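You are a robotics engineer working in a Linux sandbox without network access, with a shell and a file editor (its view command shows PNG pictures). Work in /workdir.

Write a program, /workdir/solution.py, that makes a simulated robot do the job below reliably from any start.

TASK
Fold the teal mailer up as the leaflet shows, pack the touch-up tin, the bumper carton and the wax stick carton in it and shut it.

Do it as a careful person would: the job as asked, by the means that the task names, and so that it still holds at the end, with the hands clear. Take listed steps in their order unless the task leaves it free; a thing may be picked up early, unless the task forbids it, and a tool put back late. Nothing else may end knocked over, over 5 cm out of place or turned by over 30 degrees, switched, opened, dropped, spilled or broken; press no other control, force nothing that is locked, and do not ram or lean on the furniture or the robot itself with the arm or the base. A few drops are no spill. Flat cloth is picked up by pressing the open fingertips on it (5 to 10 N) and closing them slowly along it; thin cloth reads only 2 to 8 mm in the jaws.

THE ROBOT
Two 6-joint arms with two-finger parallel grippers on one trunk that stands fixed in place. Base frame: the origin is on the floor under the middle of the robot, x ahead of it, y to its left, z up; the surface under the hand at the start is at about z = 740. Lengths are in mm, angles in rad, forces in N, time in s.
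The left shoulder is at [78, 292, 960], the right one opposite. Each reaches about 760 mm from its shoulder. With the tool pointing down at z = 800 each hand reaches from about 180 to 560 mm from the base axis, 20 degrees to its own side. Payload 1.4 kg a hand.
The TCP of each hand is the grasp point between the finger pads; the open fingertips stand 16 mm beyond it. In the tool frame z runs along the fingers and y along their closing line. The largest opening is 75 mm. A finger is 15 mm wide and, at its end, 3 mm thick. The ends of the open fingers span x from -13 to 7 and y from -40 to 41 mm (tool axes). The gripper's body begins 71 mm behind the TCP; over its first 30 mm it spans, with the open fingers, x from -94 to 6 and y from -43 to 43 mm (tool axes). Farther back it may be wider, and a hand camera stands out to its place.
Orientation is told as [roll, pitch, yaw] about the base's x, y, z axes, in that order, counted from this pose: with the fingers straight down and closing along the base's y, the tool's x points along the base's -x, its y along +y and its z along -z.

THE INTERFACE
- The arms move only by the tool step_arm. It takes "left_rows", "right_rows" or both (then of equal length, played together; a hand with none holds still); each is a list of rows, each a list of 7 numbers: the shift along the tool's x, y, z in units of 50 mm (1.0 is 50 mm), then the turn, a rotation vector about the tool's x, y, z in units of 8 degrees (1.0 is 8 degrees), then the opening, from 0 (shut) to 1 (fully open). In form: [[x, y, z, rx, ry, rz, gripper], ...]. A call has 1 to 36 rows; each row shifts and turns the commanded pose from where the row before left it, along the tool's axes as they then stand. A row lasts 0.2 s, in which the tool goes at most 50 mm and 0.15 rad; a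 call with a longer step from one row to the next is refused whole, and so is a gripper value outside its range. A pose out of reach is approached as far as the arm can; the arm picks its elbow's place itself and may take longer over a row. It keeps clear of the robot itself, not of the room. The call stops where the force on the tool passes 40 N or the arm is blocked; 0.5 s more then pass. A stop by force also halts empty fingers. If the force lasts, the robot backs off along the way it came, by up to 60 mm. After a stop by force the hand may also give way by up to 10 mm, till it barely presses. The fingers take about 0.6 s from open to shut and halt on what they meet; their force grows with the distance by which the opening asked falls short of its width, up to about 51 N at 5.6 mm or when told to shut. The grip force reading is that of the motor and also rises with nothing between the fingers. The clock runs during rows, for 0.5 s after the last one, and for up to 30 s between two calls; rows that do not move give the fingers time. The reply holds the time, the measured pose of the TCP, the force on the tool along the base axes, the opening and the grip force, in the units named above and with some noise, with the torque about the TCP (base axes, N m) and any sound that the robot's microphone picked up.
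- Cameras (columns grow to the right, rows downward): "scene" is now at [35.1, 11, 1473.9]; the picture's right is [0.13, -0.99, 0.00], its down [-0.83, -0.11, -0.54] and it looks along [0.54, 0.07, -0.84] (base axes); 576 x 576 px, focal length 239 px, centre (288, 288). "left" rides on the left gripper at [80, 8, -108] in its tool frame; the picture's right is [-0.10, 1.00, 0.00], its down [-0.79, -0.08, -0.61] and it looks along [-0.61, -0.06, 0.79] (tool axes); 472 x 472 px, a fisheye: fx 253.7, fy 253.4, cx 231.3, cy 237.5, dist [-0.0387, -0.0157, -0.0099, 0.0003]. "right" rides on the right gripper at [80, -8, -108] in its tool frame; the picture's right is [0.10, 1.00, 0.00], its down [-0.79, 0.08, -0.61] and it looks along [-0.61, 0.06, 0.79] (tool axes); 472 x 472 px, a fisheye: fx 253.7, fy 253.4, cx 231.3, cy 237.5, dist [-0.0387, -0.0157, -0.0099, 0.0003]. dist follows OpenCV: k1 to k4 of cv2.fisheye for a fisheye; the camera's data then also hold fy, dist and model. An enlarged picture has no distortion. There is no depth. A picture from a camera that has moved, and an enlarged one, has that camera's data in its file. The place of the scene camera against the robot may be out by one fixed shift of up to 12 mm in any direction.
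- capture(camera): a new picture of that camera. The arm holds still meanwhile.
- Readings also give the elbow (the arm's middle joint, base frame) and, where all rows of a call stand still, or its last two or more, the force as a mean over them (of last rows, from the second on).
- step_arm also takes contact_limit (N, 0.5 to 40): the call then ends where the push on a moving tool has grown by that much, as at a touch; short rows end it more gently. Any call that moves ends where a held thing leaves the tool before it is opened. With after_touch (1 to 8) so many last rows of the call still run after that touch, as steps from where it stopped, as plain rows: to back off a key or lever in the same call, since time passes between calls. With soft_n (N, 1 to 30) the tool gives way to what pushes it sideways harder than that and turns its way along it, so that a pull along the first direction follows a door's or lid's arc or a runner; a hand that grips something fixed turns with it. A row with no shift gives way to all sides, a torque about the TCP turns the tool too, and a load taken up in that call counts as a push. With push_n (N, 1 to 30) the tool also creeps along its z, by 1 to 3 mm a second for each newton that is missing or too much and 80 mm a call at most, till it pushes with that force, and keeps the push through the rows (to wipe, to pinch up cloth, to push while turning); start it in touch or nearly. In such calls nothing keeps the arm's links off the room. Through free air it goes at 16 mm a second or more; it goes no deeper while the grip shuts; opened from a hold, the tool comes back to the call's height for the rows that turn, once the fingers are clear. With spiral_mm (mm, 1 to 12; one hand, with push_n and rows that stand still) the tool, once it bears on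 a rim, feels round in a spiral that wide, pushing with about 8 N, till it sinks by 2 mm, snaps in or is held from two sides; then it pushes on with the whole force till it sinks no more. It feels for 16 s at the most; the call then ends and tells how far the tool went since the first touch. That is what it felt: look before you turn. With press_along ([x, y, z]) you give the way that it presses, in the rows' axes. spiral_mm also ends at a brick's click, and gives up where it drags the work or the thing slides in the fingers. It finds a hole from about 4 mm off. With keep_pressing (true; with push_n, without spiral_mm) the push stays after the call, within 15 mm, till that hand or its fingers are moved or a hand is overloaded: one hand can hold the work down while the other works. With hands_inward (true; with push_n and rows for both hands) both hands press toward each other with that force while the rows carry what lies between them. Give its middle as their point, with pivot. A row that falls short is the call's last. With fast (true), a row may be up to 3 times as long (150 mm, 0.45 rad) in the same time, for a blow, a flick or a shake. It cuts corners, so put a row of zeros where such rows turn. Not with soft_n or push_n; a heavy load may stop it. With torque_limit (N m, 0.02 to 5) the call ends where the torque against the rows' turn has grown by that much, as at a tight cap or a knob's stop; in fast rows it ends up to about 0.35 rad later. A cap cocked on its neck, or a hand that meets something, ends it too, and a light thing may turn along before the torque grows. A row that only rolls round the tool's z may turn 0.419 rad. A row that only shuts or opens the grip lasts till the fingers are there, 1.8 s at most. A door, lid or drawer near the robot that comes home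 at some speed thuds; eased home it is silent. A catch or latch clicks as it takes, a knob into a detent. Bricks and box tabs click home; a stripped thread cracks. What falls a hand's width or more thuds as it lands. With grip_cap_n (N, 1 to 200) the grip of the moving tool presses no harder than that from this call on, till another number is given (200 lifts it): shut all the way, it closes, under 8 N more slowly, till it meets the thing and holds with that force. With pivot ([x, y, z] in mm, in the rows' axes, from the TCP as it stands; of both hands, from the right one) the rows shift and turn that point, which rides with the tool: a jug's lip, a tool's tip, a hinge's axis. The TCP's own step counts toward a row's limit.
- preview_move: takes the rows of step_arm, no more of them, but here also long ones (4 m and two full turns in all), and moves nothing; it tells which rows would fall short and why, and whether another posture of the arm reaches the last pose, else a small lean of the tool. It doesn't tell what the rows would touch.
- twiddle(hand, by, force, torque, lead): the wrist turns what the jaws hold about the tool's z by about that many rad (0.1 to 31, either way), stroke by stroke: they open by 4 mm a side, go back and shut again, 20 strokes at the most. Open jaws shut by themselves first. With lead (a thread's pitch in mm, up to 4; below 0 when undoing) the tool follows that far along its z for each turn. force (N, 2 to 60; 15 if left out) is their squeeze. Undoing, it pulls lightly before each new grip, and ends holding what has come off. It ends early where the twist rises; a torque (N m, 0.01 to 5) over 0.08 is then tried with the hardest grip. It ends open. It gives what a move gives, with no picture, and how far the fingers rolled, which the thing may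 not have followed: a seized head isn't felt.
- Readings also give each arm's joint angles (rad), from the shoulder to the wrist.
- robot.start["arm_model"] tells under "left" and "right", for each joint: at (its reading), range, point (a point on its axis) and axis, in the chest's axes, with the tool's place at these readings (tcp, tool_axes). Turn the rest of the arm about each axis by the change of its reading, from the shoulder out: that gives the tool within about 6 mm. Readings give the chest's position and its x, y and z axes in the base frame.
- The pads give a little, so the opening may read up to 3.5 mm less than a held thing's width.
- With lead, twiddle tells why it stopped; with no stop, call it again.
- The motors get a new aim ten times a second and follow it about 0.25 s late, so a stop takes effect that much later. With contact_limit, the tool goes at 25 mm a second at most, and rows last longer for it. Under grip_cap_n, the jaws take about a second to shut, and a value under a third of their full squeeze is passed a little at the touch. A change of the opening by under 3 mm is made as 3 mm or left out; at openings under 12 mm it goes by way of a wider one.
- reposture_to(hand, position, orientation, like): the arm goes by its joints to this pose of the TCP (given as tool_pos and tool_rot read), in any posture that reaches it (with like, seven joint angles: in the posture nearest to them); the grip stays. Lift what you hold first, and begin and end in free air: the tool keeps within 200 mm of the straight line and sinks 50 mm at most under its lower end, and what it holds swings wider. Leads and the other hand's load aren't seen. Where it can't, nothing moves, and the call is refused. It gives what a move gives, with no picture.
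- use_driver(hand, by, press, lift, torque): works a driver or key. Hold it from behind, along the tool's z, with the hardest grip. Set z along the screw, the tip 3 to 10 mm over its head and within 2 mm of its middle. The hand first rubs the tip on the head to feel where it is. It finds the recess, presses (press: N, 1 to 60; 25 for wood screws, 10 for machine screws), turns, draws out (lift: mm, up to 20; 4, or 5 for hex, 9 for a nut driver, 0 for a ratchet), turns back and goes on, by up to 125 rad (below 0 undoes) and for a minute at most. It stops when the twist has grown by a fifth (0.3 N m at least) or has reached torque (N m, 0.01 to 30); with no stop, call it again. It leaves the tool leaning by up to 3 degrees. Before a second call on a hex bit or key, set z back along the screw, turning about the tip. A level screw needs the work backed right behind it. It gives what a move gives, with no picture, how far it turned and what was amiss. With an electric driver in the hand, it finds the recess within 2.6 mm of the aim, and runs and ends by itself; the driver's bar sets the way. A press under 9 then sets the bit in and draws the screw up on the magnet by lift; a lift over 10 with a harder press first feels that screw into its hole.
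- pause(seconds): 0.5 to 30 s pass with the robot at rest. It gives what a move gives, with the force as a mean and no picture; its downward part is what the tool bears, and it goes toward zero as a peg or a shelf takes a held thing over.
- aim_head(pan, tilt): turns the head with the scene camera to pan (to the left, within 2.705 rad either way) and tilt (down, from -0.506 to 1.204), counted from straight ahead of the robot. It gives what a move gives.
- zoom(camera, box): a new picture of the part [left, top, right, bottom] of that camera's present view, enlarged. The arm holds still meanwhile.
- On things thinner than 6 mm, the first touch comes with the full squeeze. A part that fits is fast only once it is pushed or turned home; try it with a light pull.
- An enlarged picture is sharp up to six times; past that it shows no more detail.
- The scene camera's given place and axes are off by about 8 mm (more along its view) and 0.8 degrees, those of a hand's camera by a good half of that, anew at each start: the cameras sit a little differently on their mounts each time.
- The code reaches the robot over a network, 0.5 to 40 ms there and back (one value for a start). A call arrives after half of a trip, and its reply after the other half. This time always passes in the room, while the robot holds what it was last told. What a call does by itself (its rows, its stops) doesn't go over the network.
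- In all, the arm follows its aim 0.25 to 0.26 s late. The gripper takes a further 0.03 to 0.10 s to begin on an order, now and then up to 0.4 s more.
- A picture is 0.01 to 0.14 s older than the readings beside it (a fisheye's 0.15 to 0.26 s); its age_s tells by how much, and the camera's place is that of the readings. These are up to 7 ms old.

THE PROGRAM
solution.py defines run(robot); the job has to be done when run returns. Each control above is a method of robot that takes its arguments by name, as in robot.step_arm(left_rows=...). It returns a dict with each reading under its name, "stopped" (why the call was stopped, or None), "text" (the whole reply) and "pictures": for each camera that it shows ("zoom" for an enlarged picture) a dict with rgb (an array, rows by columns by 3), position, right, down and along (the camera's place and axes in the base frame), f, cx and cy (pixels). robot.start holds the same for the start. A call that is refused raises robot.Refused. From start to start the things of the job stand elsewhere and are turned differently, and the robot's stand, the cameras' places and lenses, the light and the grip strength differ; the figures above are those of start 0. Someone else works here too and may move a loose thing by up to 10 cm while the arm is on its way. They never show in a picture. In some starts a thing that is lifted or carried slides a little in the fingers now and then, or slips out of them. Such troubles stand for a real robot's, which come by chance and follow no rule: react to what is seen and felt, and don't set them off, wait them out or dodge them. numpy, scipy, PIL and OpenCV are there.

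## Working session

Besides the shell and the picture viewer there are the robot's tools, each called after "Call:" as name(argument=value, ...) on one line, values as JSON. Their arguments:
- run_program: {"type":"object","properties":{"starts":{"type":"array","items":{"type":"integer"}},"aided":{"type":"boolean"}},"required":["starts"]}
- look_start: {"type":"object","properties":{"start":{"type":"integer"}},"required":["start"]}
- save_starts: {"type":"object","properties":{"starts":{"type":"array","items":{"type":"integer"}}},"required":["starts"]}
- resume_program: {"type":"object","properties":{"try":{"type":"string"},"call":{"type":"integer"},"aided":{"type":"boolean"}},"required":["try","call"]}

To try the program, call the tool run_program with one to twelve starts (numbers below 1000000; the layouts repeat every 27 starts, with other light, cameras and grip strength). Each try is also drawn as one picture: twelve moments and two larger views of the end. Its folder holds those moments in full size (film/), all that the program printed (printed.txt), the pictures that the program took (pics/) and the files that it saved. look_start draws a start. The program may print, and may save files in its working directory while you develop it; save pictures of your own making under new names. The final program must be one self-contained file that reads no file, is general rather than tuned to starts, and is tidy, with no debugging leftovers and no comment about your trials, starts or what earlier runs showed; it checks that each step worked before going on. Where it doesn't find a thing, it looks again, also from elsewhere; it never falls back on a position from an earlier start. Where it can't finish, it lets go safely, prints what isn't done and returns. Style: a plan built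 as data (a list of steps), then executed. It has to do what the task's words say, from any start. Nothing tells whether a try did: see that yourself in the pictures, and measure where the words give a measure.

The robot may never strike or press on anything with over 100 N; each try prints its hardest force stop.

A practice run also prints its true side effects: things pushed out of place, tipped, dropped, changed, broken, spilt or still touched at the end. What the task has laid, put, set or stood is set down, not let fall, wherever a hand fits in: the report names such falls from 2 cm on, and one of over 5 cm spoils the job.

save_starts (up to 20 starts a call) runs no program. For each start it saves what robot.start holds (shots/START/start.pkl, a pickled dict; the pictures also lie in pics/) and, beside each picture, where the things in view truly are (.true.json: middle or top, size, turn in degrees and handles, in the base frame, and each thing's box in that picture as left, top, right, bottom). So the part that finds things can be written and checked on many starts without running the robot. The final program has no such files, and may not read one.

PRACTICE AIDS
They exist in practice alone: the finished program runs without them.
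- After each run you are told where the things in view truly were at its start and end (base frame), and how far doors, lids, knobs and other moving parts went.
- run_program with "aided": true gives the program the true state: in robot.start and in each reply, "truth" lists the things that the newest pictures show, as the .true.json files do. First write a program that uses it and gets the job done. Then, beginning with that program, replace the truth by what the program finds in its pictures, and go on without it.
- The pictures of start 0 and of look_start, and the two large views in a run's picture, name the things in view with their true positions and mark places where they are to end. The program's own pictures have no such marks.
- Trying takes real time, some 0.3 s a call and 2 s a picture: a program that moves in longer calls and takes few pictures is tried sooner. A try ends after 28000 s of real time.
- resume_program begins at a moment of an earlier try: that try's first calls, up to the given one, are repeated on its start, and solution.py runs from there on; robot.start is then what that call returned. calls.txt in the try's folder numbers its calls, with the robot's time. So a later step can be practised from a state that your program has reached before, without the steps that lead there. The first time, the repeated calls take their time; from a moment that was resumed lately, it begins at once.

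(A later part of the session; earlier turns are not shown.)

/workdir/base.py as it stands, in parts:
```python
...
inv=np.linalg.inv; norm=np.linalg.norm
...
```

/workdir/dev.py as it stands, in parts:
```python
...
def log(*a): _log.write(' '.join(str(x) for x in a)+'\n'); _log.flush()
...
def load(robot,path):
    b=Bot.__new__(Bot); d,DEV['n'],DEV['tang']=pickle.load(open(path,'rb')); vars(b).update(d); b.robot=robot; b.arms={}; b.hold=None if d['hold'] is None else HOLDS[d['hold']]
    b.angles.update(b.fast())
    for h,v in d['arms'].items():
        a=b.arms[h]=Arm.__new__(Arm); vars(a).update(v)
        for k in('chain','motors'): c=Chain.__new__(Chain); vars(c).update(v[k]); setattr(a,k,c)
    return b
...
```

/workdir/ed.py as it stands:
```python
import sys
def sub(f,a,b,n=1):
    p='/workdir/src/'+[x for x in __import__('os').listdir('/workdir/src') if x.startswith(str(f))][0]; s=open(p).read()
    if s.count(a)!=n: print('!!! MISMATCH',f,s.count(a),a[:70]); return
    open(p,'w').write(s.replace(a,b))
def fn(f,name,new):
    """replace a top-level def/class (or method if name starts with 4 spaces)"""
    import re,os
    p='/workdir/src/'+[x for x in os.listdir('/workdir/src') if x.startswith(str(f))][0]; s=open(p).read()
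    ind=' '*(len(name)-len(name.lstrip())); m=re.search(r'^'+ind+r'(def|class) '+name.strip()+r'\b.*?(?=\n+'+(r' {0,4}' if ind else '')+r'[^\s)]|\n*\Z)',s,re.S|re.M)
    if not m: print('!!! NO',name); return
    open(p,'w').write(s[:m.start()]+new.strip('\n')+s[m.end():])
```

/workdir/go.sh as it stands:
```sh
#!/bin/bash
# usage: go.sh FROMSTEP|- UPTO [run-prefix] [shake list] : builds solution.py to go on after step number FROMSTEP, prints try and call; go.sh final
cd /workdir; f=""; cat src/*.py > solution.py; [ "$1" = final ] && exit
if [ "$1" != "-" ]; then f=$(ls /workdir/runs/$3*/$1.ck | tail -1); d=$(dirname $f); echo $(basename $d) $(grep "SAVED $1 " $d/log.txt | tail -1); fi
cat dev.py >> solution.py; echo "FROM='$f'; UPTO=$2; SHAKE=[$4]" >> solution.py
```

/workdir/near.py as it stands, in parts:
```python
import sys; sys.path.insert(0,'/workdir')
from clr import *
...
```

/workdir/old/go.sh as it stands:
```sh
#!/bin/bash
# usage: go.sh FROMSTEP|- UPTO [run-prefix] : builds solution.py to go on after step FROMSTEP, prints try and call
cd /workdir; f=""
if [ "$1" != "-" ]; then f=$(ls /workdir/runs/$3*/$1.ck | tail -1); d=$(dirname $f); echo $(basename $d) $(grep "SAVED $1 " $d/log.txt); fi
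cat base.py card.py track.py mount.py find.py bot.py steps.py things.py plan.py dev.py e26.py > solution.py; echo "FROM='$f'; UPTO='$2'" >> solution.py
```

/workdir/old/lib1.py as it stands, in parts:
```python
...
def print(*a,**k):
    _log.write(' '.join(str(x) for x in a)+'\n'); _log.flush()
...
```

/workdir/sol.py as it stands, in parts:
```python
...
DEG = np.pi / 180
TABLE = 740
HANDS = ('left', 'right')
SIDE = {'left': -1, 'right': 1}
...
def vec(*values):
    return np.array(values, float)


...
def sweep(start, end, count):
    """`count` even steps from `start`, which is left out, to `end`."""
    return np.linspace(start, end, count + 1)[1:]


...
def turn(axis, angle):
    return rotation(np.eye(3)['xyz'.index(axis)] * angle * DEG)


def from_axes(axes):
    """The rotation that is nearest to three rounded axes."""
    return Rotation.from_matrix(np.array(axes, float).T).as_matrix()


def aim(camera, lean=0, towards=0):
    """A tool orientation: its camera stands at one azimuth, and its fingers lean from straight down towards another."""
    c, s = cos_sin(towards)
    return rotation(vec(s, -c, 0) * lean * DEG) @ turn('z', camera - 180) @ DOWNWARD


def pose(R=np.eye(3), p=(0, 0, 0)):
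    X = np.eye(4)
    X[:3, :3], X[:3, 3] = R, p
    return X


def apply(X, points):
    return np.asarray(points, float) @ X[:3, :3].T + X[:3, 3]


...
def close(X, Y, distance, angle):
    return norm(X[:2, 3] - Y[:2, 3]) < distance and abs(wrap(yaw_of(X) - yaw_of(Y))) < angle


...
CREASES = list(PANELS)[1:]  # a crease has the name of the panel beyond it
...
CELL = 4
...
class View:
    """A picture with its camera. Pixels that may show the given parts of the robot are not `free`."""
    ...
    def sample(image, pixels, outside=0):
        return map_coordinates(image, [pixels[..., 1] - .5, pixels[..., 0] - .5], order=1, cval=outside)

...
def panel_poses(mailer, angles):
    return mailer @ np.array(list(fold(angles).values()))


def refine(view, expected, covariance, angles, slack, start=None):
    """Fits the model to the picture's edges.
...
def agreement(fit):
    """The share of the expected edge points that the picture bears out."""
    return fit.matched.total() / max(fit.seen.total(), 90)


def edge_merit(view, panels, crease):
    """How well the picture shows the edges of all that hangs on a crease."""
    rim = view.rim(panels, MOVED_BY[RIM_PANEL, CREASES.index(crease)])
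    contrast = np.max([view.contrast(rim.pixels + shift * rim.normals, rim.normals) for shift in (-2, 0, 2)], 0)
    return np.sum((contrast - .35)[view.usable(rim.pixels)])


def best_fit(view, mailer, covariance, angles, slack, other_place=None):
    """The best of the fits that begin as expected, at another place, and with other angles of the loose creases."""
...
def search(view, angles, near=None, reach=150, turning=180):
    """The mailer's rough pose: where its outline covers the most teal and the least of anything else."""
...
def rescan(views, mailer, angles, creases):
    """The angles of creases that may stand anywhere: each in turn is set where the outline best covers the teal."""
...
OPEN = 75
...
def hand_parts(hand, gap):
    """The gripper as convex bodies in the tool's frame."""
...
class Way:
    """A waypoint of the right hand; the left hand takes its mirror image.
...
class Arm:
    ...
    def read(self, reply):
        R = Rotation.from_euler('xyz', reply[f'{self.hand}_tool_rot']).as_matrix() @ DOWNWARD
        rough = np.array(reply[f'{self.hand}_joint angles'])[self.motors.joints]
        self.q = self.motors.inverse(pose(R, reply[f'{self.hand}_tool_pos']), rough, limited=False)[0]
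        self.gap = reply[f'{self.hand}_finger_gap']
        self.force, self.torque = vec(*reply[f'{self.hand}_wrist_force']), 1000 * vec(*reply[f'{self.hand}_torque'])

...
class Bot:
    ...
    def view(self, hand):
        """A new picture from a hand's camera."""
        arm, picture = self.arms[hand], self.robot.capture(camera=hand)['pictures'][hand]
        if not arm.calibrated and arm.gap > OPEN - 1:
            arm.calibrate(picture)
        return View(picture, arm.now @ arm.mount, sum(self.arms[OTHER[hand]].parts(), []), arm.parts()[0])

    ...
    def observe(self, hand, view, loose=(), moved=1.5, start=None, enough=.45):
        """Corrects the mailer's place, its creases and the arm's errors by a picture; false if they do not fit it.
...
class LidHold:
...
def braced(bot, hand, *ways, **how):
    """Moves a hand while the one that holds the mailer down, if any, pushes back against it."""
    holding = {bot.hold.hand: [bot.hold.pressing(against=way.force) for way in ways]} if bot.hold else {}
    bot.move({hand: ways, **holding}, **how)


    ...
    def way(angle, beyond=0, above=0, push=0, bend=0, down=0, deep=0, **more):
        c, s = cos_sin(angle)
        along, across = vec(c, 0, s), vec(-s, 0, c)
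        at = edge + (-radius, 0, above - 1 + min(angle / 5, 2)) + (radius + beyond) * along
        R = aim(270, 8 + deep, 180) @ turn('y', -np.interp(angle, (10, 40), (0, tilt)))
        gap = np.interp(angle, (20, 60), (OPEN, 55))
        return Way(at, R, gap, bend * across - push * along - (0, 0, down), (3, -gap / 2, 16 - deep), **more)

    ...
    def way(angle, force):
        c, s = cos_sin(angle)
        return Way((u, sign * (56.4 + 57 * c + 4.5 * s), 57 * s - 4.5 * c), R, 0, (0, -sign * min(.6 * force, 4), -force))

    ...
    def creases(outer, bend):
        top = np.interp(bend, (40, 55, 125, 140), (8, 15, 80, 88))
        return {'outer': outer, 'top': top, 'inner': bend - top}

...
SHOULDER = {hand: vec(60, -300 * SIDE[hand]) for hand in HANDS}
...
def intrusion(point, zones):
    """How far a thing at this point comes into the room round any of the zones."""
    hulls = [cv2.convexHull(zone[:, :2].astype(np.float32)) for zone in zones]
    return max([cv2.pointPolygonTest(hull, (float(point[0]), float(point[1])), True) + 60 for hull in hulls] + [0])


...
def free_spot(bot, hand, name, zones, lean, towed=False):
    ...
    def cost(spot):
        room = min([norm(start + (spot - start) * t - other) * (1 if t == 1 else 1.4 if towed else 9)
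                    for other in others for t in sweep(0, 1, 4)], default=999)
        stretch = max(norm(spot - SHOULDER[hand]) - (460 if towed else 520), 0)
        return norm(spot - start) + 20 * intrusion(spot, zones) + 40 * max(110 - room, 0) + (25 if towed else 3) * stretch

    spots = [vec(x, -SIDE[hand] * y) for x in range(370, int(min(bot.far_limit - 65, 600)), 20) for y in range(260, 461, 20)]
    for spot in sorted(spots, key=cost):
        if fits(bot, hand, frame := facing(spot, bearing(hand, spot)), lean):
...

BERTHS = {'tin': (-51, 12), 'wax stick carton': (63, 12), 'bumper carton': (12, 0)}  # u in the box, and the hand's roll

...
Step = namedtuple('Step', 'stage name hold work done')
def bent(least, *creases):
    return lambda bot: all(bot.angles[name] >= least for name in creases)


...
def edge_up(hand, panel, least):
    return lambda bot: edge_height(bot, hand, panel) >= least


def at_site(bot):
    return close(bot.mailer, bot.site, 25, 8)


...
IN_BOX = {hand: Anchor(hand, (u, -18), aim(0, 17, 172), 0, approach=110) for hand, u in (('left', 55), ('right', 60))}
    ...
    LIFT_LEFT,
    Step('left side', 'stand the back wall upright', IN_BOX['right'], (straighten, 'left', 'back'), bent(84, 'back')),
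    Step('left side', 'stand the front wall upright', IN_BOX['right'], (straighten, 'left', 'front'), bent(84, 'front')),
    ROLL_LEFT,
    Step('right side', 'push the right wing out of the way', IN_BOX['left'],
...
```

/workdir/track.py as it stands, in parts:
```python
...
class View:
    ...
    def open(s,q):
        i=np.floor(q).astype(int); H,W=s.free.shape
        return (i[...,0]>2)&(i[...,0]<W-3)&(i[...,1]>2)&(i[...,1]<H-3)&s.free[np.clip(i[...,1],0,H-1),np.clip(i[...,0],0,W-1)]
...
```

```bash
cd /workdir && cat src/*.py > sol.py && ls runs/127_start73/*.pkl | xargs -n1 basename | tr '\n' ' ' && cat > /tmp/fl.py <<'E'
import sys,glob,pickle,re; sys.path.insert(0,'/workdir')
from sol import *
for d in sorted(glob.glob('/workdir/runs/127_*')):
  fs=sorted(glob.glob(d+'/flap*.pkl')+glob.glob(d+'/neg*.pkl'),key=lambda f:int(re.search(r'(\d+)\.pkl',f)[1]))
  for f in fs:
    va,M,ang,tr,h,loose=pickle.load(open(f,'rb')); kind=f.split('/')[-1]
    nm=[k for k in loose if 'ear' in k or 'wing' in k]
    if not nm: print(f,loose); continue
    nm=f'{h} {nm[0]}'
    if kind.startswith('flap') and list(loose.values())[0]==6: continue
    v=View(*va); a=dict(ang)
    if kind.startswith('neg'): a[nm]=90
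    slack={n:.5 if abs(x)<1 else 3 for n,x in a.items()}; slack[nm]=10
    cov=np.diag(np.repeat([2.5,.7*DEG],3)**2)
    fit=best_fit(v,M,cov,a,slack)
    tri=np.arange(-45,121,3.); em=[edge_merit(v,panel_poses(fit.pose,{**fit.angles,nm:x}),nm) for x in tri]
    r=rescan([v],v.pose@fit.pose,fit.angles,[nm])
    print(d[-2:],kind[:-4].ljust(8),nm.ljust(16),'true %4.0f'%tr.get(nm,np.nan),'fit %4.0f'%fit.angles[nm],'m/s %2d/%2d'%(fit.matched[nm],fit.seen[nm]),'agr %.2f'%agreement(fit),'wide %4.0f (%.0f vs %.0f)'%(tri[np.argmax(em)],max(em),np.interp(fit.angles[nm],tri,em)),'rescan %4.0f'%r[nm])
E
python3 /tmp/fl.py
```

```text
flap198.pkl flap205.pkl flap210.pkl flap217.pkl flap233.pkl flap240.pkl flap245.pkl flap252.pkl flap499.pkl flap506.pkl flap522.pkl flap529.pkl neg195.pkl neg207.pkl neg230.pkl neg242.pkl neg496.pkl neg519.pkl trace.pkl 62 neg266   right back ear   true  -40 fit   90 m/s  0/35 agr 0.68 wide  -36 (14 vs -12) rescan   21
62 flap276  right back ear   true   91 fit   90 m/s 27/36 agr 0.76 wide   90 (16 vs 16) rescan   90
62 neg278   right front ear  true  -43 fit   90 m/s  0/ 2 agr 0.81 wide  -42 (17 vs -0) rescan   90
62 flap288  right front ear  true   90 fit  118 m/s  3/ 4 agr 0.89 wide  120 (3 vs 3) rescan  118
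62 neg301   left back ear    true  -36 fit   90 m/s  0/34 agr 0.65 wide  -36 (16 vs -10) rescan   21
62 flap311  left back ear    true   91 fit   90 m/s 15/26 agr 0.71 wide   90 (13 vs 13) rescan   90
62 neg313   left front ear   true  -43 fit   90 m/s  0/ 0 agr 0.78 wide  -39 (14 vs 0) rescan   90
62 flap323  left front ear   true   91 fit   89 m/s  0/ 0 agr 0.95 wide   51 (0 vs 0) rescan   89
62 neg560   left wing        true   -0 fit   44 m/s  4/21 agr 0.74 wide  -12 (13 vs -1) rescan    9
62 flap570  left wing        true   99 fit   98 m/s 21/37 agr 0.74 wide   96 (12 vs 12) rescan   98
62 neg583   right wing       true   -4 fit   90 m/s  0/44 agr 0.66 wide    9 (17 vs -14) rescan    6
62 flap593  right wing       true   96 fit   95 m/s 34/41 agr 0.75 wide   93 (17 vs 17) rescan   95
65 neg254   right back ear   true  -39 fit   90 m/s  0/34 agr 0.70 wide  -33 (19 vs -11) rescan   18
65 flap264  right back ear   true   96 fit   95 m/s 24/32 agr 0.74 wide   93 (11 vs 10) rescan   95
65 neg266   right front ear  true  -39 fit   90 m/s  0/ 2 agr 0.78 wide  -36 (16 vs -1) rescan   90
65 flap276  right front ear  true   93 fit   89 m/s  3/ 3 agr 0.81 wide  114 (3 vs 2) rescan   89
65 neg289   left back ear    true  -37 fit   90 m/s  0/30 agr 0.69 wide  -36 (16 vs -8) rescan   21
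65 flap299  left back ear    true   90 fit   90 m/s 19/25 agr 0.80 wide   87 (10 vs 9) rescan   90
65 neg301   left front ear   true  -39 fit   90 m/s  0/ 0 agr 0.84 wide  -39 (17 vs 0) rescan   90
65 flap311  left front ear   true   90 fit   89 m/s  0/ 0 agr 0.89 wide   48 (0 vs 0) rescan   89
65 neg560   left wing        true    0 fit   90 m/s  0/38 agr 0.65 wide    6 (15 vs -13) rescan    6
65 flap570  left wing        true   99 fit   99 m/s 14/36 agr 0.72 wide   96 (8 vs 7) rescan   99
65 neg583   right wing       true   -3 fit   90 m/s  0/41 agr 0.63 wide  -12 (18 vs -13) rescan    6
65 flap593  right wing       true   96 fit   95 m/s 28/37 agr 0.73 wide   93 (15 vs 14) rescan   95
73 neg195   right back ear   true  -39 fit   90 m/s  0/34 agr 0.68 wide  -36 (14 vs -8) rescan   24
73 flap205  right back ear   true   93 fit   92 m/s 23/33 agr 0.76 wide   90 (18 vs 18) rescan   92
73 neg207   right front ear  true  -41 fit   90 m/s  1/ 2 agr 0.82 wide  -39 (18 vs 0) rescan   90
73 flap217  right front ear  true   91 fit   89 m/s  3/ 3 agr 0.87 wide  114 (3 vs 2) rescan   89
73 neg230   left back ear    true  -36 fit   90 m/s  0/33 agr 0.67 wide  -36 (17 vs -9) rescan   21
73 flap240  left back ear    true   88 fit   88 m/s 14/26 agr 0.78 wide   90 (14 vs 14) rescan   88
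73 neg242   left front ear   true  -41 fit   90 m/s  0/ 0 agr 0.81 wide  -39 (17 vs 0) rescan   90
73 flap252  left front ear   true   91 fit   89 m/s  0/ 0 agr 0.93 wide   51 (0 vs 0) rescan   89
73 neg496   left wing        true    0 fit   90 m/s  0/43 agr 0.66 wide    3 (11 vs -15) rescan    3
73 flap506  left wing        true   95 fit   95 m/s 25/42 agr 0.76 wide   93 (14 vs 14) rescan   95
73 neg519   right wing       true   -3 fit   90 m/s  0/42 agr 0.66 wide  -12 (17 vs -13) rescan   12
73 flap529  right wing       true   97 fit   96 m/s 31/38 agr 0.77 wide   93 (18 vs 17) rescan   96
78 neg260   right back ear   true  -37 fit   90 m/s  0/32 agr 0.63 wide  -33 (15 vs -11) rescan   18
78 flap270  right back ear   true   96 fit   95 m/s 20/27 agr 0.74 wide   93 (8 vs 8) rescan   95
78 neg272   right front ear  true  -41 fit   90 m/s  0/ 0 agr 0.78 wide  -39 (15 vs 0) rescan   90
78 flap282  right front ear  true   89 fit   89 m/s  0/ 0 agr 0.86 wide   45 (0 vs 0) rescan   89
78 neg295   left back ear    true  -36 fit   90 m/s  0/29 agr 0.67 wide  -33 (15 vs -8) rescan   18
78 flap305  left back ear    true   87 fit   87 m/s 21/26 agr 0.78 wide   84 (11 vs 10) rescan   87
78 neg307   left front ear   true  -41 fit   90 m/s  0/ 0 agr 0.80 wide  -39 (14 vs 0) rescan   90
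78 flap317  left front ear   true   93 fit   89 m/s  0/ 0 agr 0.88 wide   48 (0 vs 0) rescan   89
78 neg567   left wing        true    1 fit   90 m/s  0/41 agr 0.64 wide  -15 (12 vs -14) rescan    6
78 flap577  left wing        true   96 fit   95 m/s 21/38 agr 0.74 wide   93 (11 vs 10) rescan   95
78 neg590   right wing       true   -4 fit   90 m/s  0/38 agr 0.65 wide    6 (15 vs -12) rescan    6
78 flap600  right wing       true   96 fit   95 m/s 29/35 agr 0.73 wide   96 (12 vs 11) rescan   95
81 neg223   right back ear   true  -41 fit   90 m/s  0/32 agr 0.64 wide  -39 (15 vs -11) rescan   24
81 flap233  right back ear   true   95 fit   95 m/s 20/30 agr 0.79 wide   96 (12 vs 12) rescan   95
81 neg235   right front ear  true  -41 fit   90 m/s  0/ 0 agr 0.79 wide  -39 (16 vs 0) rescan   90
81 flap245  right front ear  true   88 fit   89 m/s  3/ 3 agr 0.91 wide   63 (2 vs 2) rescan   89
81 neg258   left back ear    true  -38 fit   90 m/s  1/32 agr 0.66 wide  -33 (12 vs -6) rescan   18
81 flap268  left back ear    true   86 fit   86 m/s 21/25 agr 0.79 wide   87 (15 vs 14) rescan   86
81 neg270   left front ear   true  -41 fit   90 m/s  0/ 0 agr 0.76 wide  -39 (15 vs 0) rescan   90
81 flap280  left front ear   true   92 fit   89 m/s  0/ 0 agr 0.88 wide   -6 (0 vs 0) rescan   89
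81 neg516   left wing        true    0 fit   90 m/s  0/41 agr 0.64 wide    6 (13 vs -14) rescan    6
81 flap526  left wing        true   97 fit   97 m/s 18/37 agr 0.75 wide   96 (16 vs 15) rescan   97
81 neg539   right wing       true   -3 fit   90 m/s  0/40 agr 0.68 wide    6 (15 vs -12) rescan    9
81 flap549  right wing       true   96 fit   96 m/s 31/37 agr 0.78 wide   93 (14 vs 14) rescan   96
82 neg263   right back ear   true  -43 fit   90 m/s  0/35 agr 0.64 wide  -39 (14 vs -9) rescan   27
82 flap273  right back ear   true   94 fit   93 m/s 24/33 agr 0.76 wide   93 (16 vs 16) rescan   93
82 neg275   right front ear  true  -42 fit   90 m/s  0/ 0 agr 0.80 wide  -39 (17 vs 0) rescan   90
82 flap285  right front ear  true   94 fit   89 m/s  0/ 0 agr 0.85 wide   51 (0 vs 0) rescan   89
82 neg298   left back ear    true  -40 fit   90 m/s  0/31 agr 0.65 wide  -36 (16 vs -8) rescan   21
82 flap308  left back ear    true   89 fit   88 m/s 19/24 agr 0.79 wide   90 (14 vs 13) rescan   88
82 neg310   left front ear   true  -42 fit   90 m/s  0/ 0 agr 0.75 wide  -39 (13 vs 0) rescan   90
82 flap320  left front ear   true   92 fit   89 m/s  0/ 0 agr 0.85 wide   48 (0 vs 0) rescan   89
82 neg552   left wing        true    1 fit   90 m/s  0/35 agr 0.66 wide    6 (10 vs -12) rescan    6
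82 flap562  left wing        true   94 fit   93 m/s 15/34 agr 0.73 wide   93 (9 vs 9) rescan   93
82 neg575   right wing       true   -3 fit   90 m/s  0/41 agr 0.66 wide    0 (13 vs -13) rescan    6
82 flap585  right wing       true   96 fit   95 m/s 38/39 agr 0.78 wide   93 (19 vs 18) rescan   95
```

```bash
cd /workdir && cat > /tmp/e.py <<'E'
from ed import *
fn(3,'best_fit','''
def likeliest_angle(view, fit, crease, expected, slack):
    """The angle near the expected one at which a crease's edges show best; a folded flap may clearly show elsewhere."""
    def merit(angle):
        panels = panel_poses(fit.pose, {**fit.angles, crease: angle})
        return edge_merit(view, panels, crease) - 7 * (angle < expected - 4 * slack)

    folded_flap = crease.endswith(('ear', 'wing')) and expected > 60 and slack >= 10
    low = -45 if folded_flap else max(expected - 4 * slack, -3 if expected >= 0 else -70)
    return max(np.arange(low, min(expected + 4 * slack, 178), 2.5), key=merit)


def best_fit(view, mailer, covariance, angles, slack, other_place=None):
    """The best of the fits that begin as expected, at another place, and with other angles of the loose creases."""
    expected, start = inv(view.pose) @ mailer, None
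    fit = refine(view, expected, covariance, angles, slack)
    if other_place is not None:
        other = refine(view, expected, covariance, angles, slack, inv(view.pose) @ other_place)
        if other.matched.total() > fit.matched.total():
            fit, start = other, inv(view.pose) @ other_place
    for name in CREASES:
        if slack[name] > 3 and fit.matched[name] < .7 * fit.seen[name] + 4:
            trial = {**angles, name: likeliest_angle(view, fit, name, angles[name], slack[name])}
            other = refine(view, expected, covariance, trial, slack, start)
            if other.matched.total() > fit.matched.total() + 3:
                fit, angles = other, trial
    return fit
''')
E
PYTHONPATH=/workdir python3 /tmp/e.py; cat src/*.py > sol.py; sed -i "s/^    tri=.*/    pass/; s/^    r=rescan.*/    pass/; s/,'wide.*/,'spread %.1f'%fit.spread[nm])/" /tmp/fl.py; python3 /tmp/fl.py | awk '{t=$7;f=$9; for(i=1;i<=NF;i++){if($i=="true")t=$(i+1); if($i=="fit")f=$(i+1)}; d=t-f; if(d>4||d<-4) print}'
```

```text
62 flap288  right front ear  true   90 fit  119 m/s  2/ 5 agr 0.89 spread 9.5
62 neg583   right wing       true   -4 fit    1 m/s 28/27 agr 0.83 spread 4.3
78 neg567   left wing        true    1 fit  -11 m/s 23/27 agr 0.75 spread 4.7
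82 flap285  right front ear  true   94 fit   89 m/s  0/ 0 agr 0.85 spread 10.0
```

```bash
cd /workdir && for d in runs/11[0-9]_* runs/12[0-7]_*; do awk '/^== 26/{exit} {for(i=1;i<=NF;i++){if($i~/^lw=/)l=$i; if($i~/^rw=/)r=$i}} /^== 25/{f=1} END{if(f)printf "%s %s\n", l, r}' $d/log.txt; done | tr ' ' '\n' | sed 's/.w=//' | sort -n | uniq -c | tr '\n' ';'
```

```text
      1 -3;      1 -0;      2 92;      4 94;     12 95;     27 96;     20 97;      7 98;      4 99;
```

```bash
cd /workdir && cat > /tmp/pk.py <<'E'
import sys,glob,re,numpy as np
rows=[]
for d in sorted(sum([glob.glob(f'/workdir/runs/{p}_*') for p in sys.argv[1:]],[])):
    A={}; ok=False
    for l in open(d+'/log.txt'):
        if l.startswith('== 24'): ok=True; break
        if l.startswith('[') and ' find ' not in l:
            for k,x,y,z,a,t in re.findall(r'(bum|tou|wax)\[(\d+),(-?\d+),(\d+)\](-?\d+)(?:t(\d+))?',l): A[k]=(int(x),int(y),int(z),int(a),int(t or 0))
            if m:=re.search(r' m\[(\d+),(-?\d+)\](-?\d+)',l): M=tuple(map(int,m.groups()))
    if ok:
        c,s=np.cos(np.radians(M[2])),np.sin(np.radians(M[2])); r=[]
        for k in('tou','bum','wax'):
            x,y,z,a,t=A[k]; dx,dy=x-M[0],y-M[1]; r+=[dx*c+dy*s,-dx*s+dy*c,z,(a-M[2])%180-90,t]
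        rows.append(r)
R=np.array(rows); np.set_printoptions(precision=0,suppress=True,linewidth=150); print(len(R)); print('tin u v z yaw tilt | bumper | wax')
for p in(0,10,50,90,100): print(p,np.percentile(R,p,axis=0))
E
python3 /tmp/pk.py 117 120 121 122 127
```

```text
38
tin u v z yaw tilt | bumper | wax
0 [-55.  -6. 754. -83.   0.   8.  -4. 753.  -1.   0.  61.  -9. 752.  -1.   0.]
10 [-53.  -3. 754. -70.   0.  10.   1. 753.   0.   0.  62.  -6. 752.  -0.   0.]
50 [-51.   2. 754.  -3.   0.  12.   4. 753.   0.   0.  63.  -1. 752.   1.   0.]
90 [-49.   6. 754.  51.   0.  13.   7. 753.   1.   0.  65.   3. 752.   1.   0.]
100 [-47.   6. 754.  54.   0.  14.  10. 753.   1.   0.  68.   8. 752.   2.   0.]
```

```bash
cd /workdir && cat > /tmp/e.py <<'E'
from ed import *
sub(6,"BERTHS = {'tin': (-51, 12), 'wax stick carton': (63, 12), 'bumper carton': (12, 0)}","BERTHS = {'tin': (-53, 12), 'bumper carton': (9, 0), 'wax stick carton': (64, 12)}")
E
PYTHONPATH=/workdir python3 /tmp/e.py; awk 'length>120{print FILENAME":"FNR": "$0}' src/*.py; cat src/*.py > sol.py; python3 -m pyflakes sol.py 2>&1 | head; python3 - <<'E'
import ast,re,collections
s=open('/workdir/sol.py').read(); t=ast.parse(s)
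names=[n.name for n in ast.walk(t) if isinstance(n,(ast.FunctionDef,ast.ClassDef))]+[x.id for n in t.body if isinstance(n,ast.Assign) for y in n.targets for x in ast.walk(y) if isinstance(x,ast.Name)]+[a.asname or a.name for n in t.body if isinstance(n,(ast.Import,ast.ImportFrom)) for a in n.names]
print([n for n in names if len(re.findall(r'\b'+n+r'\b',s))<2])
for f in ast.walk(t):
    if isinstance(f,ast.FunctionDef):
        st={x.id for x in ast.walk(f) if isinstance(x,ast.Name) and isinstance(x.ctx,ast.Store)}|{a.arg for a in f.args.args}; ld={x.id for x in ast.walk(f) if isinstance(x,ast.Name) and isinstance(x.ctx,ast.Load)}
        if u:=st-ld-{'_'}: print(f.name,u)
E
```

```text
src/3_vision.py:6: TABLE_GRID = np.stack(np.meshgrid(np.arange(0, 1000, CELL), np.arange(-700, 700, CELL), TABLE, indexing='ij'), -1)[:, :, 0]
src/3_vision.py:231:     angles = {'ear': range(-45, 110, 9), 'wing': range(-18, 110, 9), 'front': range(0, 100, 9), 'back': range(0, 100, 9)}
src/3_vision.py:307:         if len(contour) < 25 or not (.7 * length < size < 2.6 * length and 150 < middle[0] < 850 and abs(middle[1]) < 680):
src/4_robot.py:38:         """Joint angles for a pose and the error left. Out of reach, the point `tip` keeps its place and the tool leans."""
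src/4_robot.py:97:         self.mount = pose(from_axes([(-.097 * side, .995, 0), (-.787, -.077 * side, -.612), (-.609, -.06 * side, .791)]),
src/4_robot.py:164:         seen, unseen = ([apply(X, part) for part in parts] for parts in hand_parts(self.hand, self.gap if gap is None else gap))
src/4_robot.py:193:                 score = np.clip(view.sample(shade, edge + normals) - view.sample(shade, edge - normals), -.2, .9).mean(1)
src/4_robot.py:205:     """Moves and looks. A Kalman filter holds the errors of the mailer's place (3) and of each arm (6 joints, 3 shifts)."""
src/4_robot.py:267:                 for t, opening, load in zip(sweep(0, 1, rows), sweep(arm.opening, gap, rows), sweep(arm.load, force, rows)):
src/4_robot.py:286:                     rows[hand].append(np.r_[shift / 50, twist / (8 * DEG), np.clip(commands[hand][done][1] / OPEN, 0, 1)].tolist())
src/4_robot.py:349:         fit = refine(view, inv(view.pose) @ self.mailer, np.diag(np.repeat([12, DEG], 3) ** 2), self.angles, self.slack())
src/4_robot.py:375:             if not (self.observe(hand, view, loose, 2 * moved, found, .75 * enough) and close(self.mailer, expected, 25, 8)):
src/5_folding.py:151:             braced(bot, hand, *[way(a, 0, 0, push, bending * min((a - now) / 15, 1), 0, deep, step=4, creases={panel: a})
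src/5_folding.py:224:     return Way((u, 56.5 + radius * c + off * s, max(5, radius * s - off * c)), turn('z', yaw) @ aim(270, 56, 180), 0, **more)
src/5_folding.py:233:         return Way((u, sign * (56.4 + 57 * c + 4.5 * s), 57 * s - 4.5 * c), R, 0, (0, -sign * min(.6 * force, 4), -force))
src/6_things.py:61: FLAT_SPOTS = ([(u, v) for u in (40, 85, 130, 160, 200, 225) for v in (-30, 0, 30)] + [(120, 185), (125, 90), (125, -85)] +
src/6_things.py:81:     """Two points of the card on which the hands can bear all along the way, even if they slip; None if there are none."""
src/6_things.py:93:     return dict(zip(HANDS, spots[list(np.unravel_index(total.argmin(), total.shape))])) if total.min() < np.inf else None
src/6_things.py:253:         return norm(spot - start) + 20 * intrusion(spot, zones) + 40 * max(110 - room, 0) + (25 if towed else 3) * stretch
src/6_things.py:255:     spots = [vec(x, -SIDE[hand] * y) for x in range(370, int(min(bot.far_limit - 65, 600)), 20) for y in range(260, 461, 20)]
src/6_things.py:276:     """Draws a thing that is too far off for a grasp nearer, under a fingertip. The camera stands aside to clear the table."""
src/6_things.py:320:     """Lays the flat blank square to the robot, between the table's edge and the leaflet, and clears the room round it."""
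src/7_plan.py:31:             Step(stage, f'roll the {hand} side wall and latch it', hold, (roll_side, hand), lambda bot: hand in bot.latched)]
src/7_plan.py:47:     Step('blank', 'lift a wing off the table', ON_WING, (lift_edge, 'right', 'wing', 20, 50), edge_up('right', 'wing', 19)),
src/7_plan.py:59:     Step('left side', 'stand the front wall upright', IN_BOX['right'], (straighten, 'left', 'front'), bent(84, 'front')),
src/7_plan.py:65:     *[Step('packing', f'pack the {name}', None, (pack, name), lambda bot, name=name: name in bot.packed) for name in BERTHS],
python3.13: No module named pyflakes
[]
```

```bash
cd /workdir && cat > /tmp/e.py <<'E'
from ed import *
sub(3,"TABLE_GRID = np.stack(np.meshgrid(np.arange(0, 1000, CELL), np.arange(-700, 700, CELL), TABLE, indexing='ij'), -1)[:, :, 0]",
 "TABLE_GRID = np.moveaxis(np.mgrid[0:1000:CELL, -700:700:CELL, TABLE:TABLE + 1][..., 0], 0, -1)")
sub(3,"""    angles = {'ear': range(-45, 110, 9), 'wing': range(-18, 110, 9), 'front': range(0, 100, 9), 'back': range(0, 100, 9)}
    return [{crease: angle} for angle in angles.get(kind, ())]""",
"""    low, high = {'ear': (-45, 110), 'wing': (-18, 110), 'front': (0, 100), 'back': (0, 100)}.get(kind, (0, 0))
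    return [{crease: angle} for angle in range(low, high, 9)]""")
sub(3,"""        if len(contour) < 25 or not (.7 * length < size < 2.6 * length and 150 < middle[0] < 850 and abs(middle[1]) < 680):
""","""        on_table = 150 < middle[0] < 850 and abs(middle[1]) < 680
        if len(contour) < 25 or not on_table or not .7 * length < size < 2.6 * length:
""")
sub(4,'"""Joint angles for a pose and the error left. Out of reach, the point `tip` keeps its place and the tool leans."""','"""Joint angles for a pose and the error left. Out of reach, `tip` keeps its place and the tool leans."""')
sub(4,"""        self.mount = pose(from_axes([(-.097 * side, .995, 0), (-.787, -.077 * side, -.612), (-.609, -.06 * side, .791)]),
                          (80, 8 * side, -108))
""","""        camera_axes = (-.097 * side, .995, 0), (-.787, -.077 * side, -.612), (-.609, -.06 * side, .791)
        self.mount = pose(from_axes(camera_axes), (80, 8 * side, -108))
""")
sub(4,"""        seen, unseen = ([apply(X, part) for part in parts] for parts in hand_parts(self.hand, self.gap if gap is None else gap))
""","""        seen, unseen = ([apply(X, part) for part in parts]
                        for parts in hand_parts(self.hand, self.gap if gap is None else gap))
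""")
sub(4,"""                score = np.clip(view.sample(shade, edge + normals) - view.sample(shade, edge - normals), -.2, .9).mean(1)
""","""                rise = view.sample(shade, edge + normals) - view.sample(shade, edge - normals)
                score = np.clip(rise, -.2, .9).mean(1)
""")
sub(4,'"""Moves and looks. A Kalman filter holds the errors of the mailer\'s place (3) and of each arm (6 joints, 3 shifts)."""','"""Moves and looks. A Kalman filter holds the errors of the mailer\'s place (3) and of each arm (6 + 3)."""')
sub(4,"""                for t, opening, load in zip(sweep(0, 1, rows), sweep(arm.opening, gap, rows), sweep(arm.load, force, rows)):
""","""                openings, loads = sweep(arm.opening, gap, rows), sweep(arm.load, force, rows)
                for t, opening, load in zip(sweep(0, 1, rows), openings, loads):
""")
sub(4,"""                    rows[hand].append(np.r_[shift / 50, twist / (8 * DEG), np.clip(commands[hand][done][1] / OPEN, 0, 1)].tolist())
""","""                    opening = np.clip(commands[hand][done][1] / OPEN, 0, 1)
                    rows[hand].append(np.r_[shift / 50, twist / (8 * DEG), opening].tolist())
""")
sub(4,"""        fit = refine(view, inv(view.pose) @ self.mailer, np.diag(np.repeat([12, DEG], 3) ** 2), self.angles, self.slack())
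""","""        spread = np.diag(np.repeat([12, DEG], 3) ** 2)
        fit = refine(view, inv(view.pose) @ self.mailer, spread, self.angles, self.slack())
""")
sub(4,"""            if not (self.observe(hand, view, loose, 2 * moved, found, .75 * enough) and close(self.mailer, expected, 25, 8)):
""","""            seen = self.observe(hand, view, loose, 2 * moved, found, .75 * enough)
            if not (seen and close(self.mailer, expected, 25, 8)):
""")
sub(5,"""            braced(bot, hand, *[way(a, 0, 0, push, bending * min((a - now) / 15, 1), 0, deep, step=4, creases={panel: a})
                                for a in sweep(low, high, 4)], settle=0)
""","""            braced(bot, hand, *[way(a, 0, 0, push, bending * min((a - now) / 15, 1), 0, deep, step=4,
                                    creases={panel: a}) for a in sweep(low, high, 4)], settle=0)
""")
sub(5,"""    return Way((u, 56.5 + radius * c + off * s, max(5, radius * s - off * c)), turn('z', yaw) @ aim(270, 56, 180), 0, **more)
""","""    at = u, 56.5 + radius * c + off * s, max(5, radius * s - off * c)
    return Way(at, turn('z', yaw) @ aim(270, 56, 180), 0, **more)
""")
sub(5,"""        return Way((u, sign * (56.4 + 57 * c + 4.5 * s), 57 * s - 4.5 * c), R, 0, (0, -sign * min(.6 * force, 4), -force))
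""","""        at = u, sign * (56.4 + 57 * c + 4.5 * s), 57 * s - 4.5 * c
        return Way(at, R, 0, (0, -sign * min(.6 * force, 4), -force))
""")
sub(6,"""FLAT_SPOTS = ([(u, v) for u in (40, 85, 130, 160, 200, 225) for v in (-30, 0, 30)] + [(120, 185), (125, 90), (125, -85)] +
              [(u, v) for u in (30, 70) for v in (-95, 90, 150, 200, 260)])
""","""FLAT_SPOTS = [*itertools.product((40, 85, 130, 160, 200, 225), (-30, 0, 30)), (120, 185), (125, 90), (125, -85),
              *itertools.product((30, 70), (-95, 90, 150, 200, 260))]
""")
sub(6,'"""Two points of the card on which the hands can bear all along the way, even if they slip; None if there are none."""','"""Two points of the card on which the hands can bear all along the way, even if they slip; or None."""')
sub(6,"""    return dict(zip(HANDS, spots[list(np.unravel_index(total.argmin(), total.shape))])) if total.min() < np.inf else None
""","""    best = np.unravel_index(total.argmin(), total.shape)
    return dict(zip(HANDS, spots[list(best)])) if total[best] < np.inf else None
""")
sub(6,"""        stretch = max(norm(spot - SHOULDER[hand]) - (460 if towed else 520), 0)
        return norm(spot - start) + 20 * intrusion(spot, zones) + 40 * max(110 - room, 0) + (25 if towed else 3) * stretch

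    spots = [vec(x, -SIDE[hand] * y) for x in range(370, int(min(bot.far_limit - 65, 600)), 20) for y in range(260, 461, 20)]
""","""        stretch = max(norm(spot - SHOULDER[hand]) - (460 if towed else 520), 0) * (25 if towed else 3)
        return norm(spot - start) + 20 * intrusion(spot, zones) + 40 * max(110 - room, 0) + stretch

    farthest = int(min(bot.far_limit - 65, 600))
    spots = [vec(x, -SIDE[hand] * y) for x in range(370, farthest, 20) for y in range(260, 461, 20)]
""")
sub(6,'"""Draws a thing that is too far off for a grasp nearer, under a fingertip. The camera stands aside to clear the table."""','"""Draws a thing that is too far off for a grasp nearer, under a fingertip; the camera is turned aside."""')
sub(6,'"""Lays the flat blank square to the robot, between the table\'s edge and the leaflet, and clears the room round it."""','"""Lays the flat blank square to the robot, between the table\'s edge and the leaflet, with free room round it."""')
sub(7,"""hold, (roll_side, hand), lambda bot: hand in bot.latched)]""","""hold, (roll_side, hand), latched(hand))]""")
sub(7,"""def at_site(bot):""","""def latched(hand):
    return lambda bot: hand in bot.latched


def packed(name):
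    return lambda bot: name in bot.packed


def at_site(bot):""")
sub(7,"""(lift_edge, 'right', 'wing', 20, 50), edge_up('right', 'wing', 19)),""","""(lift_edge, 'right', 'wing', 20, 50),
         edge_up('right', 'wing', 19)),""")
sub(7,"""    Step('left side', 'stand the back wall upright', IN_BOX['right'], (straighten, 'left', 'back'), bent(84, 'back')),
    Step('left side', 'stand the front wall upright', IN_BOX['right'], (straighten, 'left', 'front'), bent(84, 'front')),
""","""    *[Step('left side', f'stand the {wall} wall upright', IN_BOX['right'], (straighten, 'left', wall), bent(84, wall))
      for wall in ('back', 'front')],
""")
sub(7,"lambda bot, name=name: name in bot.packed) for name in BERTHS]","packed(name)) for name in BERTHS]")
E
PYTHONPATH=/workdir python3 /tmp/e.py; awk 'length>120{print FILENAME":"FNR": "$0}' src/*.py; cat src/*.py > sol.py; python3 -c "
import sol,numpy as np
o=np.stack(np.meshgrid(np.arange(0, 1000, 4), np.arange(-700, 700, 4), 740, indexing='ij'), -1)[:, :, 0]
print(np.array_equal(o,sol.TABLE_GRID),len(sol.PLAN))"; ./go.sh - 99; tail -1 solution.py
```

```text
True 29
FROM=''; UPTO=99; SHAKE=[]
```

Call:
run_program(starts=[83,84,85,86,87,88,89,90,91,92,93,94], aided=true)

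```text
start 83: the program ran to its end; ended at 1032 s after 619 calls; force stops 0; side effects: none; picture: runs/132_start83/film.png
truly, at the start (base frame, mm): teal mailer middle [318.0, 161.0, 741.0], turned -90.0 degrees; touch-up tin middle [542.0, 418.0, 751.0], turned 157.0 degrees; teal mailer inside top [322.0, 161.0, 743.0], turned -90.0 degrees; bumper carton middle [520.0, -54.0, 750.0], turned -152.0 degrees; wax stick carton middle [496.0, -177.0, 749.0], turned 99.0 degrees; teal mailer left outer wall middle [317.0, 299.0, 741.0], turned to -0.0 degrees (shut 90.0, open 0.0); teal mailer left wall top middle [317.0, 337.0, 741.0], turned to 0.0 degrees (shut 90.0, open 0.0); teal mailer left front ear middle [228.0, 286.0, 741.0], turned to -0.0 degrees (shut 90.0, open 0.0); teal mailer left back ear middle [407.0, 287.0, 741.0], turned to 0.0 degrees (shut 90.0, open 0.0); teal mailer front wall middle [227.0, 160.0, 741.0], turned to 0.0 degrees (shut 90.0, open 0.0); teal mailer left inner wall middle [317.0, 374.0, 741.0], turned to 0.0 degrees (shut 90.0, open 0.0); teal mailer back wall middle [409.0, 162.0, 741.0], turned to -0.0 degrees (shut 90.0, open 0.0); teal mailer left lid wing middle [498.0, 280.0, 741.0], turned to 0.0 degrees (shut 90.0, open 0.0); teal mailer lid middle [498.0, 162.0, 741.0], turned to -0.0 degrees (shut 90.0, open 0.0); teal mailer right outer wall middle [319.0, 23.0, 741.0], turned to -0.0 degrees (shut 90.0, open 0.0); teal mailer right front ear middle [229.0, 35.0, 741.0], turned to -0.0 degrees (shut 90.0, open 0.0)
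truly, at the end (base frame, mm): teal mailer middle [416.0, 6.0, 741.0], turned -92.0 degrees; touch-up tin middle [415.0, 62.0, 754.0], turned 142.0 degrees; teal mailer inside top [420.0, 6.0, 743.0], turned -92.0 degrees; bumper carton middle [418.0, -3.0, 753.0], turned 178.0 degrees; wax stick carton middle [420.0, -60.0, 752.0], turned -2.0 degrees; teal mailer left wall top middle [419.0, 106.0, 811.0], turned to 81.3 degrees (shut 90.0, open 0.0); teal mailer right wall top middle [412.0, -94.0, 811.0], turned to 80.5 degrees (shut 90.0, open 0.0); teal mailer right front ear middle [381.0, -93.0, 775.0], turned to 89.5 degrees (shut 90.0, open 0.0); teal mailer left outer wall middle [419.0, 110.0, 776.0], turned to 89.7 degrees (shut 90.0, open 0.0); teal mailer right outer wall middle [412.0, -97.0, 776.0], turned to 89.7 degrees (shut 90.0, open 0.0); teal mailer left inner wall middle [419.0, 103.0, 778.0], turned to 98.0 degrees (shut 90.0, open 0.0); teal mailer right inner wall middle [413.0, -90.0, 778.0], turned to 98.8 degrees (shut 90.0, open 0.0); teal mailer left lid wing middle [420.0, 97.0, 783.0], turned to 91.6 degrees (shut 90.0, open 0.0); teal mailer right lid wing middle [414.0, -83.0, 783.0], turned to 95.9 degrees (shut 90.0, open 0.0)
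truly, parts that move: teal mailer left outer wall turns from 90 (shut) to 0 (open) degrees: -0 at the start, -3 to 90.4 on the way, 89.7 at the end; teal mailer left wall top turns from 90 (shut) to 0 (open) degrees: 0 at the start, -0.8 to 99.2 on the way, 81.3 at the end; teal mailer left front ear turns from 90 (shut) to 0 (open) degrees: -0 at the start, -77.4 to 157.1 on the way, 89.5 at the end; teal mailer left back ear turns from 90 (shut) to 0 (open) degrees: 0 at the start, -76.9 to 154.1 on the way, 89.5 at the end; teal mailer front wall turns from 90 (shut) to 0 (open) degrees: 0 at the start, 0 to 162.5 on the way, 89.4 at the end; teal mailer left inner wall turns from 90 (shut) to 0 (open) degrees: 0 at the start, 0 to 110.7 on the way, 98 at the end; teal mailer back wall turns from 90 (shut) to 0 (open) degrees: -0 at the start, -0 to 162 on the way, 90.9 at the end; teal mailer left lid wing turns from 90 (shut) to 0 (open) degrees: 0 at the start, -0.1 to 164.3 on the way, 91.6 at the end

start 84: the program ran to its end; ended at 999 s after 578 calls; force stops 0; side effects: none; picture: runs/132_start84/film.png
truly, at the start (base frame, mm): teal mailer middle [355.0, 83.0, 741.0], turned -73.0 degrees; touch-up tin middle [559.0, 389.0, 751.0], turned 30.0 degrees; teal mailer inside top [359.0, 84.0, 743.0], turned -73.0 degrees; bumper carton middle [418.0, -270.0, 750.0], turned -79.0 degrees; wax stick carton middle [569.0, -295.0, 749.0], turned -69.0 degrees; teal mailer left outer wall middle [314.0, 215.0, 741.0], turned to -0.0 degrees (shut 90.0, open 0.0); teal mailer left back ear middle [403.0, 229.0, 741.0], turned to 0.0 degrees (shut 90.0, open 0.0); teal mailer back wall middle [442.0, 110.0, 741.0], turned to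 -0.0 degrees (shut 90.0, open 0.0); teal mailer left wall top middle [302.0, 251.0, 741.0], turned to 0.0 degrees (shut 90.0, open 0.0); teal mailer left front ear middle [232.0, 175.0, 741.0], turned to -0.0 degrees (shut 90.0, open 0.0); teal mailer left inner wall middle [291.0, 286.0, 741.0], turned to 0.0 degrees (shut 90.0, open 0.0); teal mailer front wall middle [269.0, 56.0, 741.0], turned to 0.0 degrees (shut 90.0, open 0.0); teal mailer left lid wing middle [492.0, 249.0, 741.0], turned to 0.0 degrees (shut 90.0, open 0.0); teal mailer lid middle [527.0, 137.0, 741.0], turned to -0.0 degrees (shut 90.0, open 0.0); teal mailer right back ear middle [478.0, -10.0, 741.0], turned to 0.0 degrees (shut 90.0, open 0.0); teal mailer right outer wall middle [397.0, -49.0, 741.0], turned to -0.0 degrees (shut 90.0, open 0.0)
truly, at the end (base frame, mm): teal mailer middle [411.0, -4.0, 741.0], turned -91.0 degrees; touch-up tin middle [417.0, 50.0, 754.0], turned 7.0 degrees; teal mailer inside top [415.0, -4.0, 743.0], turned -91.0 degrees; bumper carton middle [406.0, -15.0, 753.0], turned -1.0 degrees; wax stick carton middle [415.0, -72.0, 752.0], turned 1.0 degrees; teal mailer right wall top middle [409.0, -104.0, 811.0], turned to 80.9 degrees (shut 90.0, open 0.0); teal mailer right front ear middle [377.0, -104.0, 775.0], turned to 89.5 degrees (shut 90.0, open 0.0); teal mailer left wall top middle [412.0, 96.0, 811.0], turned to 81.0 degrees (shut 90.0, open 0.0); teal mailer left front ear middle [381.0, 96.0, 775.0], turned to 89.5 degrees (shut 90.0, open 0.0); teal mailer right outer wall middle [409.0, -108.0, 776.0], turned to 89.7 degrees (shut 90.0, open 0.0); teal mailer left outer wall middle [413.0, 99.0, 776.0], turned to 89.7 degrees (shut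 90.0, open 0.0); teal mailer right inner wall middle [409.0, -101.0, 778.0], turned to 98.4 degrees (shut 90.0, open 0.0); teal mailer left inner wall middle [412.0, 92.0, 778.0], turned to 98.4 degrees (shut 90.0, open 0.0); teal mailer right lid wing middle [411.0, -93.0, 783.0], turned to 97.4 degrees (shut 90.0, open 0.0); teal mailer left lid wing middle [414.0, 84.0, 783.0], turned to 98.5 degrees (shut 90.0, open 0.0)
truly, parts that move: teal mailer left outer wall turns from 90 (shut) to 0 (open) degrees: -0 at the start, -2.7 to 90.4 on the way, 89.7 at the end; teal mailer left back ear turns from 90 (shut) to 0 (open) degrees: 0 at the start, -73.1 to 151.6 on the way, 89.5 at the end; teal mailer back wall turns from 90 (shut) to 0 (open) degrees: -0 at the start, -0 to 161 on the way, 90.9 at the end; teal mailer left wall top turns from 90 (shut) to 0 (open) degrees: 0 at the start, -0.7 to 99.3 on the way, 81 at the end; teal mailer left front ear turns from 90 (shut) to 0 (open) degrees: -0 at the start, -76.8 to 159.2 on the way, 89.5 at the end; teal mailer left inner wall turns from 90 (shut) to 0 (open) degrees: 0 at the start, 0 to 107 on the way, 98.4 at the end; teal mailer front wall turns from 90 (shut) to 0 (open) degrees: 0 at the start, 0 to 162.3 on the way, 89.4 at the end; teal mailer left lid wing turns from 90 (shut) to 0 (open) degrees: 0 at the start, 0 to 172 on the way, 98.5 at the end

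start 85: the program ran to its end; ended at 1020 s after 589 calls; force stops 0; side effects: none; picture: runs/132_start85/film.png
truly, at the start (base frame, mm): teal mailer middle [356.0, 84.0, 741.0], turned -74.0 degrees; touch-up tin middle [608.0, 343.0, 751.0], turned 3.0 degrees; teal mailer inside top [360.0, 85.0, 743.0], turned -74.0 degrees; bumper carton middle [431.0, -290.0, 750.0], turned -28.0 degrees; wax stick carton middle [545.0, -87.0, 749.0], turned -155.0 degrees; teal mailer right front ear middle [304.0, -60.0, 741.0], turned to -0.0 degrees (shut 90.0, open 0.0); teal mailer right wall top middle [404.0, -85.0, 741.0], turned to 0.0 degrees (shut 90.0, open 0.0); teal mailer right outer wall middle [394.0, -48.0, 741.0], turned to -0.0 degrees (shut 90.0, open 0.0); teal mailer right inner wall middle [414.0, -121.0, 741.0], turned to 0.0 degrees (shut 90.0, open 0.0); teal mailer left outer wall middle [319.0, 217.0, 741.0], turned to -0.0 degrees (shut 90.0, open 0.0); teal mailer left wall top middle [309.0, 254.0, 741.0], turned to 0.0 degrees (shut 90.0, open 0.0); teal mailer left back ear middle [409.0, 229.0, 741.0], turned to 0.0 degrees (shut 90.0, open 0.0); teal mailer left inner wall middle [299.0, 290.0, 741.0], turned to 0.0 degrees (shut 90.0, open 0.0); teal mailer left front ear middle [236.0, 181.0, 741.0], turned to -0.0 degrees (shut 90.0, open 0.0); teal mailer front wall middle [269.0, 60.0, 741.0], turned to 0.0 degrees (shut 90.0, open 0.0); teal mailer right back ear middle [476.0, -12.0, 741.0], turned to 0.0 degrees (shut 90.0, open 0.0)
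truly, at the end (base frame, mm): teal mailer middle [410.0, 6.0, 741.0], turned -93.0 degrees; touch-up tin middle [415.0, 61.0, 754.0], turned -4.0 degrees; teal mailer inside top [414.0, 6.0, 743.0], turned -93.0 degrees; bumper carton middle [416.0, -2.0, 753.0], turned -2.0 degrees; wax stick carton middle [417.0, -62.0, 752.0], turned 178.0 degrees; teal mailer left front ear middle [383.0, 108.0, 775.0], turned to 89.5 degrees (shut 90.0, open 0.0); teal mailer left wall top middle [415.0, 106.0, 811.0], turned to 80.9 degrees (shut 90.0, open 0.0); teal mailer right wall top middle [405.0, -94.0, 811.0], turned to 80.6 degrees (shut 90.0, open 0.0); teal mailer right front ear middle [373.0, -92.0, 775.0], turned to 89.5 degrees (shut 90.0, open 0.0); teal mailer left outer wall middle [415.0, 110.0, 776.0], turned to 89.7 degrees (shut 90.0, open 0.0); teal mailer left inner wall middle [415.0, 103.0, 778.0], turned to 98.4 degrees (shut 90.0, open 0.0); teal mailer right outer wall middle [405.0, -97.0, 776.0], turned to 89.7 degrees (shut 90.0, open 0.0); teal mailer left lid wing middle [416.0, 95.0, 783.0], turned to 96.4 degrees (shut 90.0, open 0.0); teal mailer right inner wall middle [405.0, -90.0, 778.0], turned to 98.7 degrees (shut 90.0, open 0.0); teal mailer right lid wing middle [407.0, -83.0, 783.0], turned to 96.6 degrees (shut 90.0, open 0.0)
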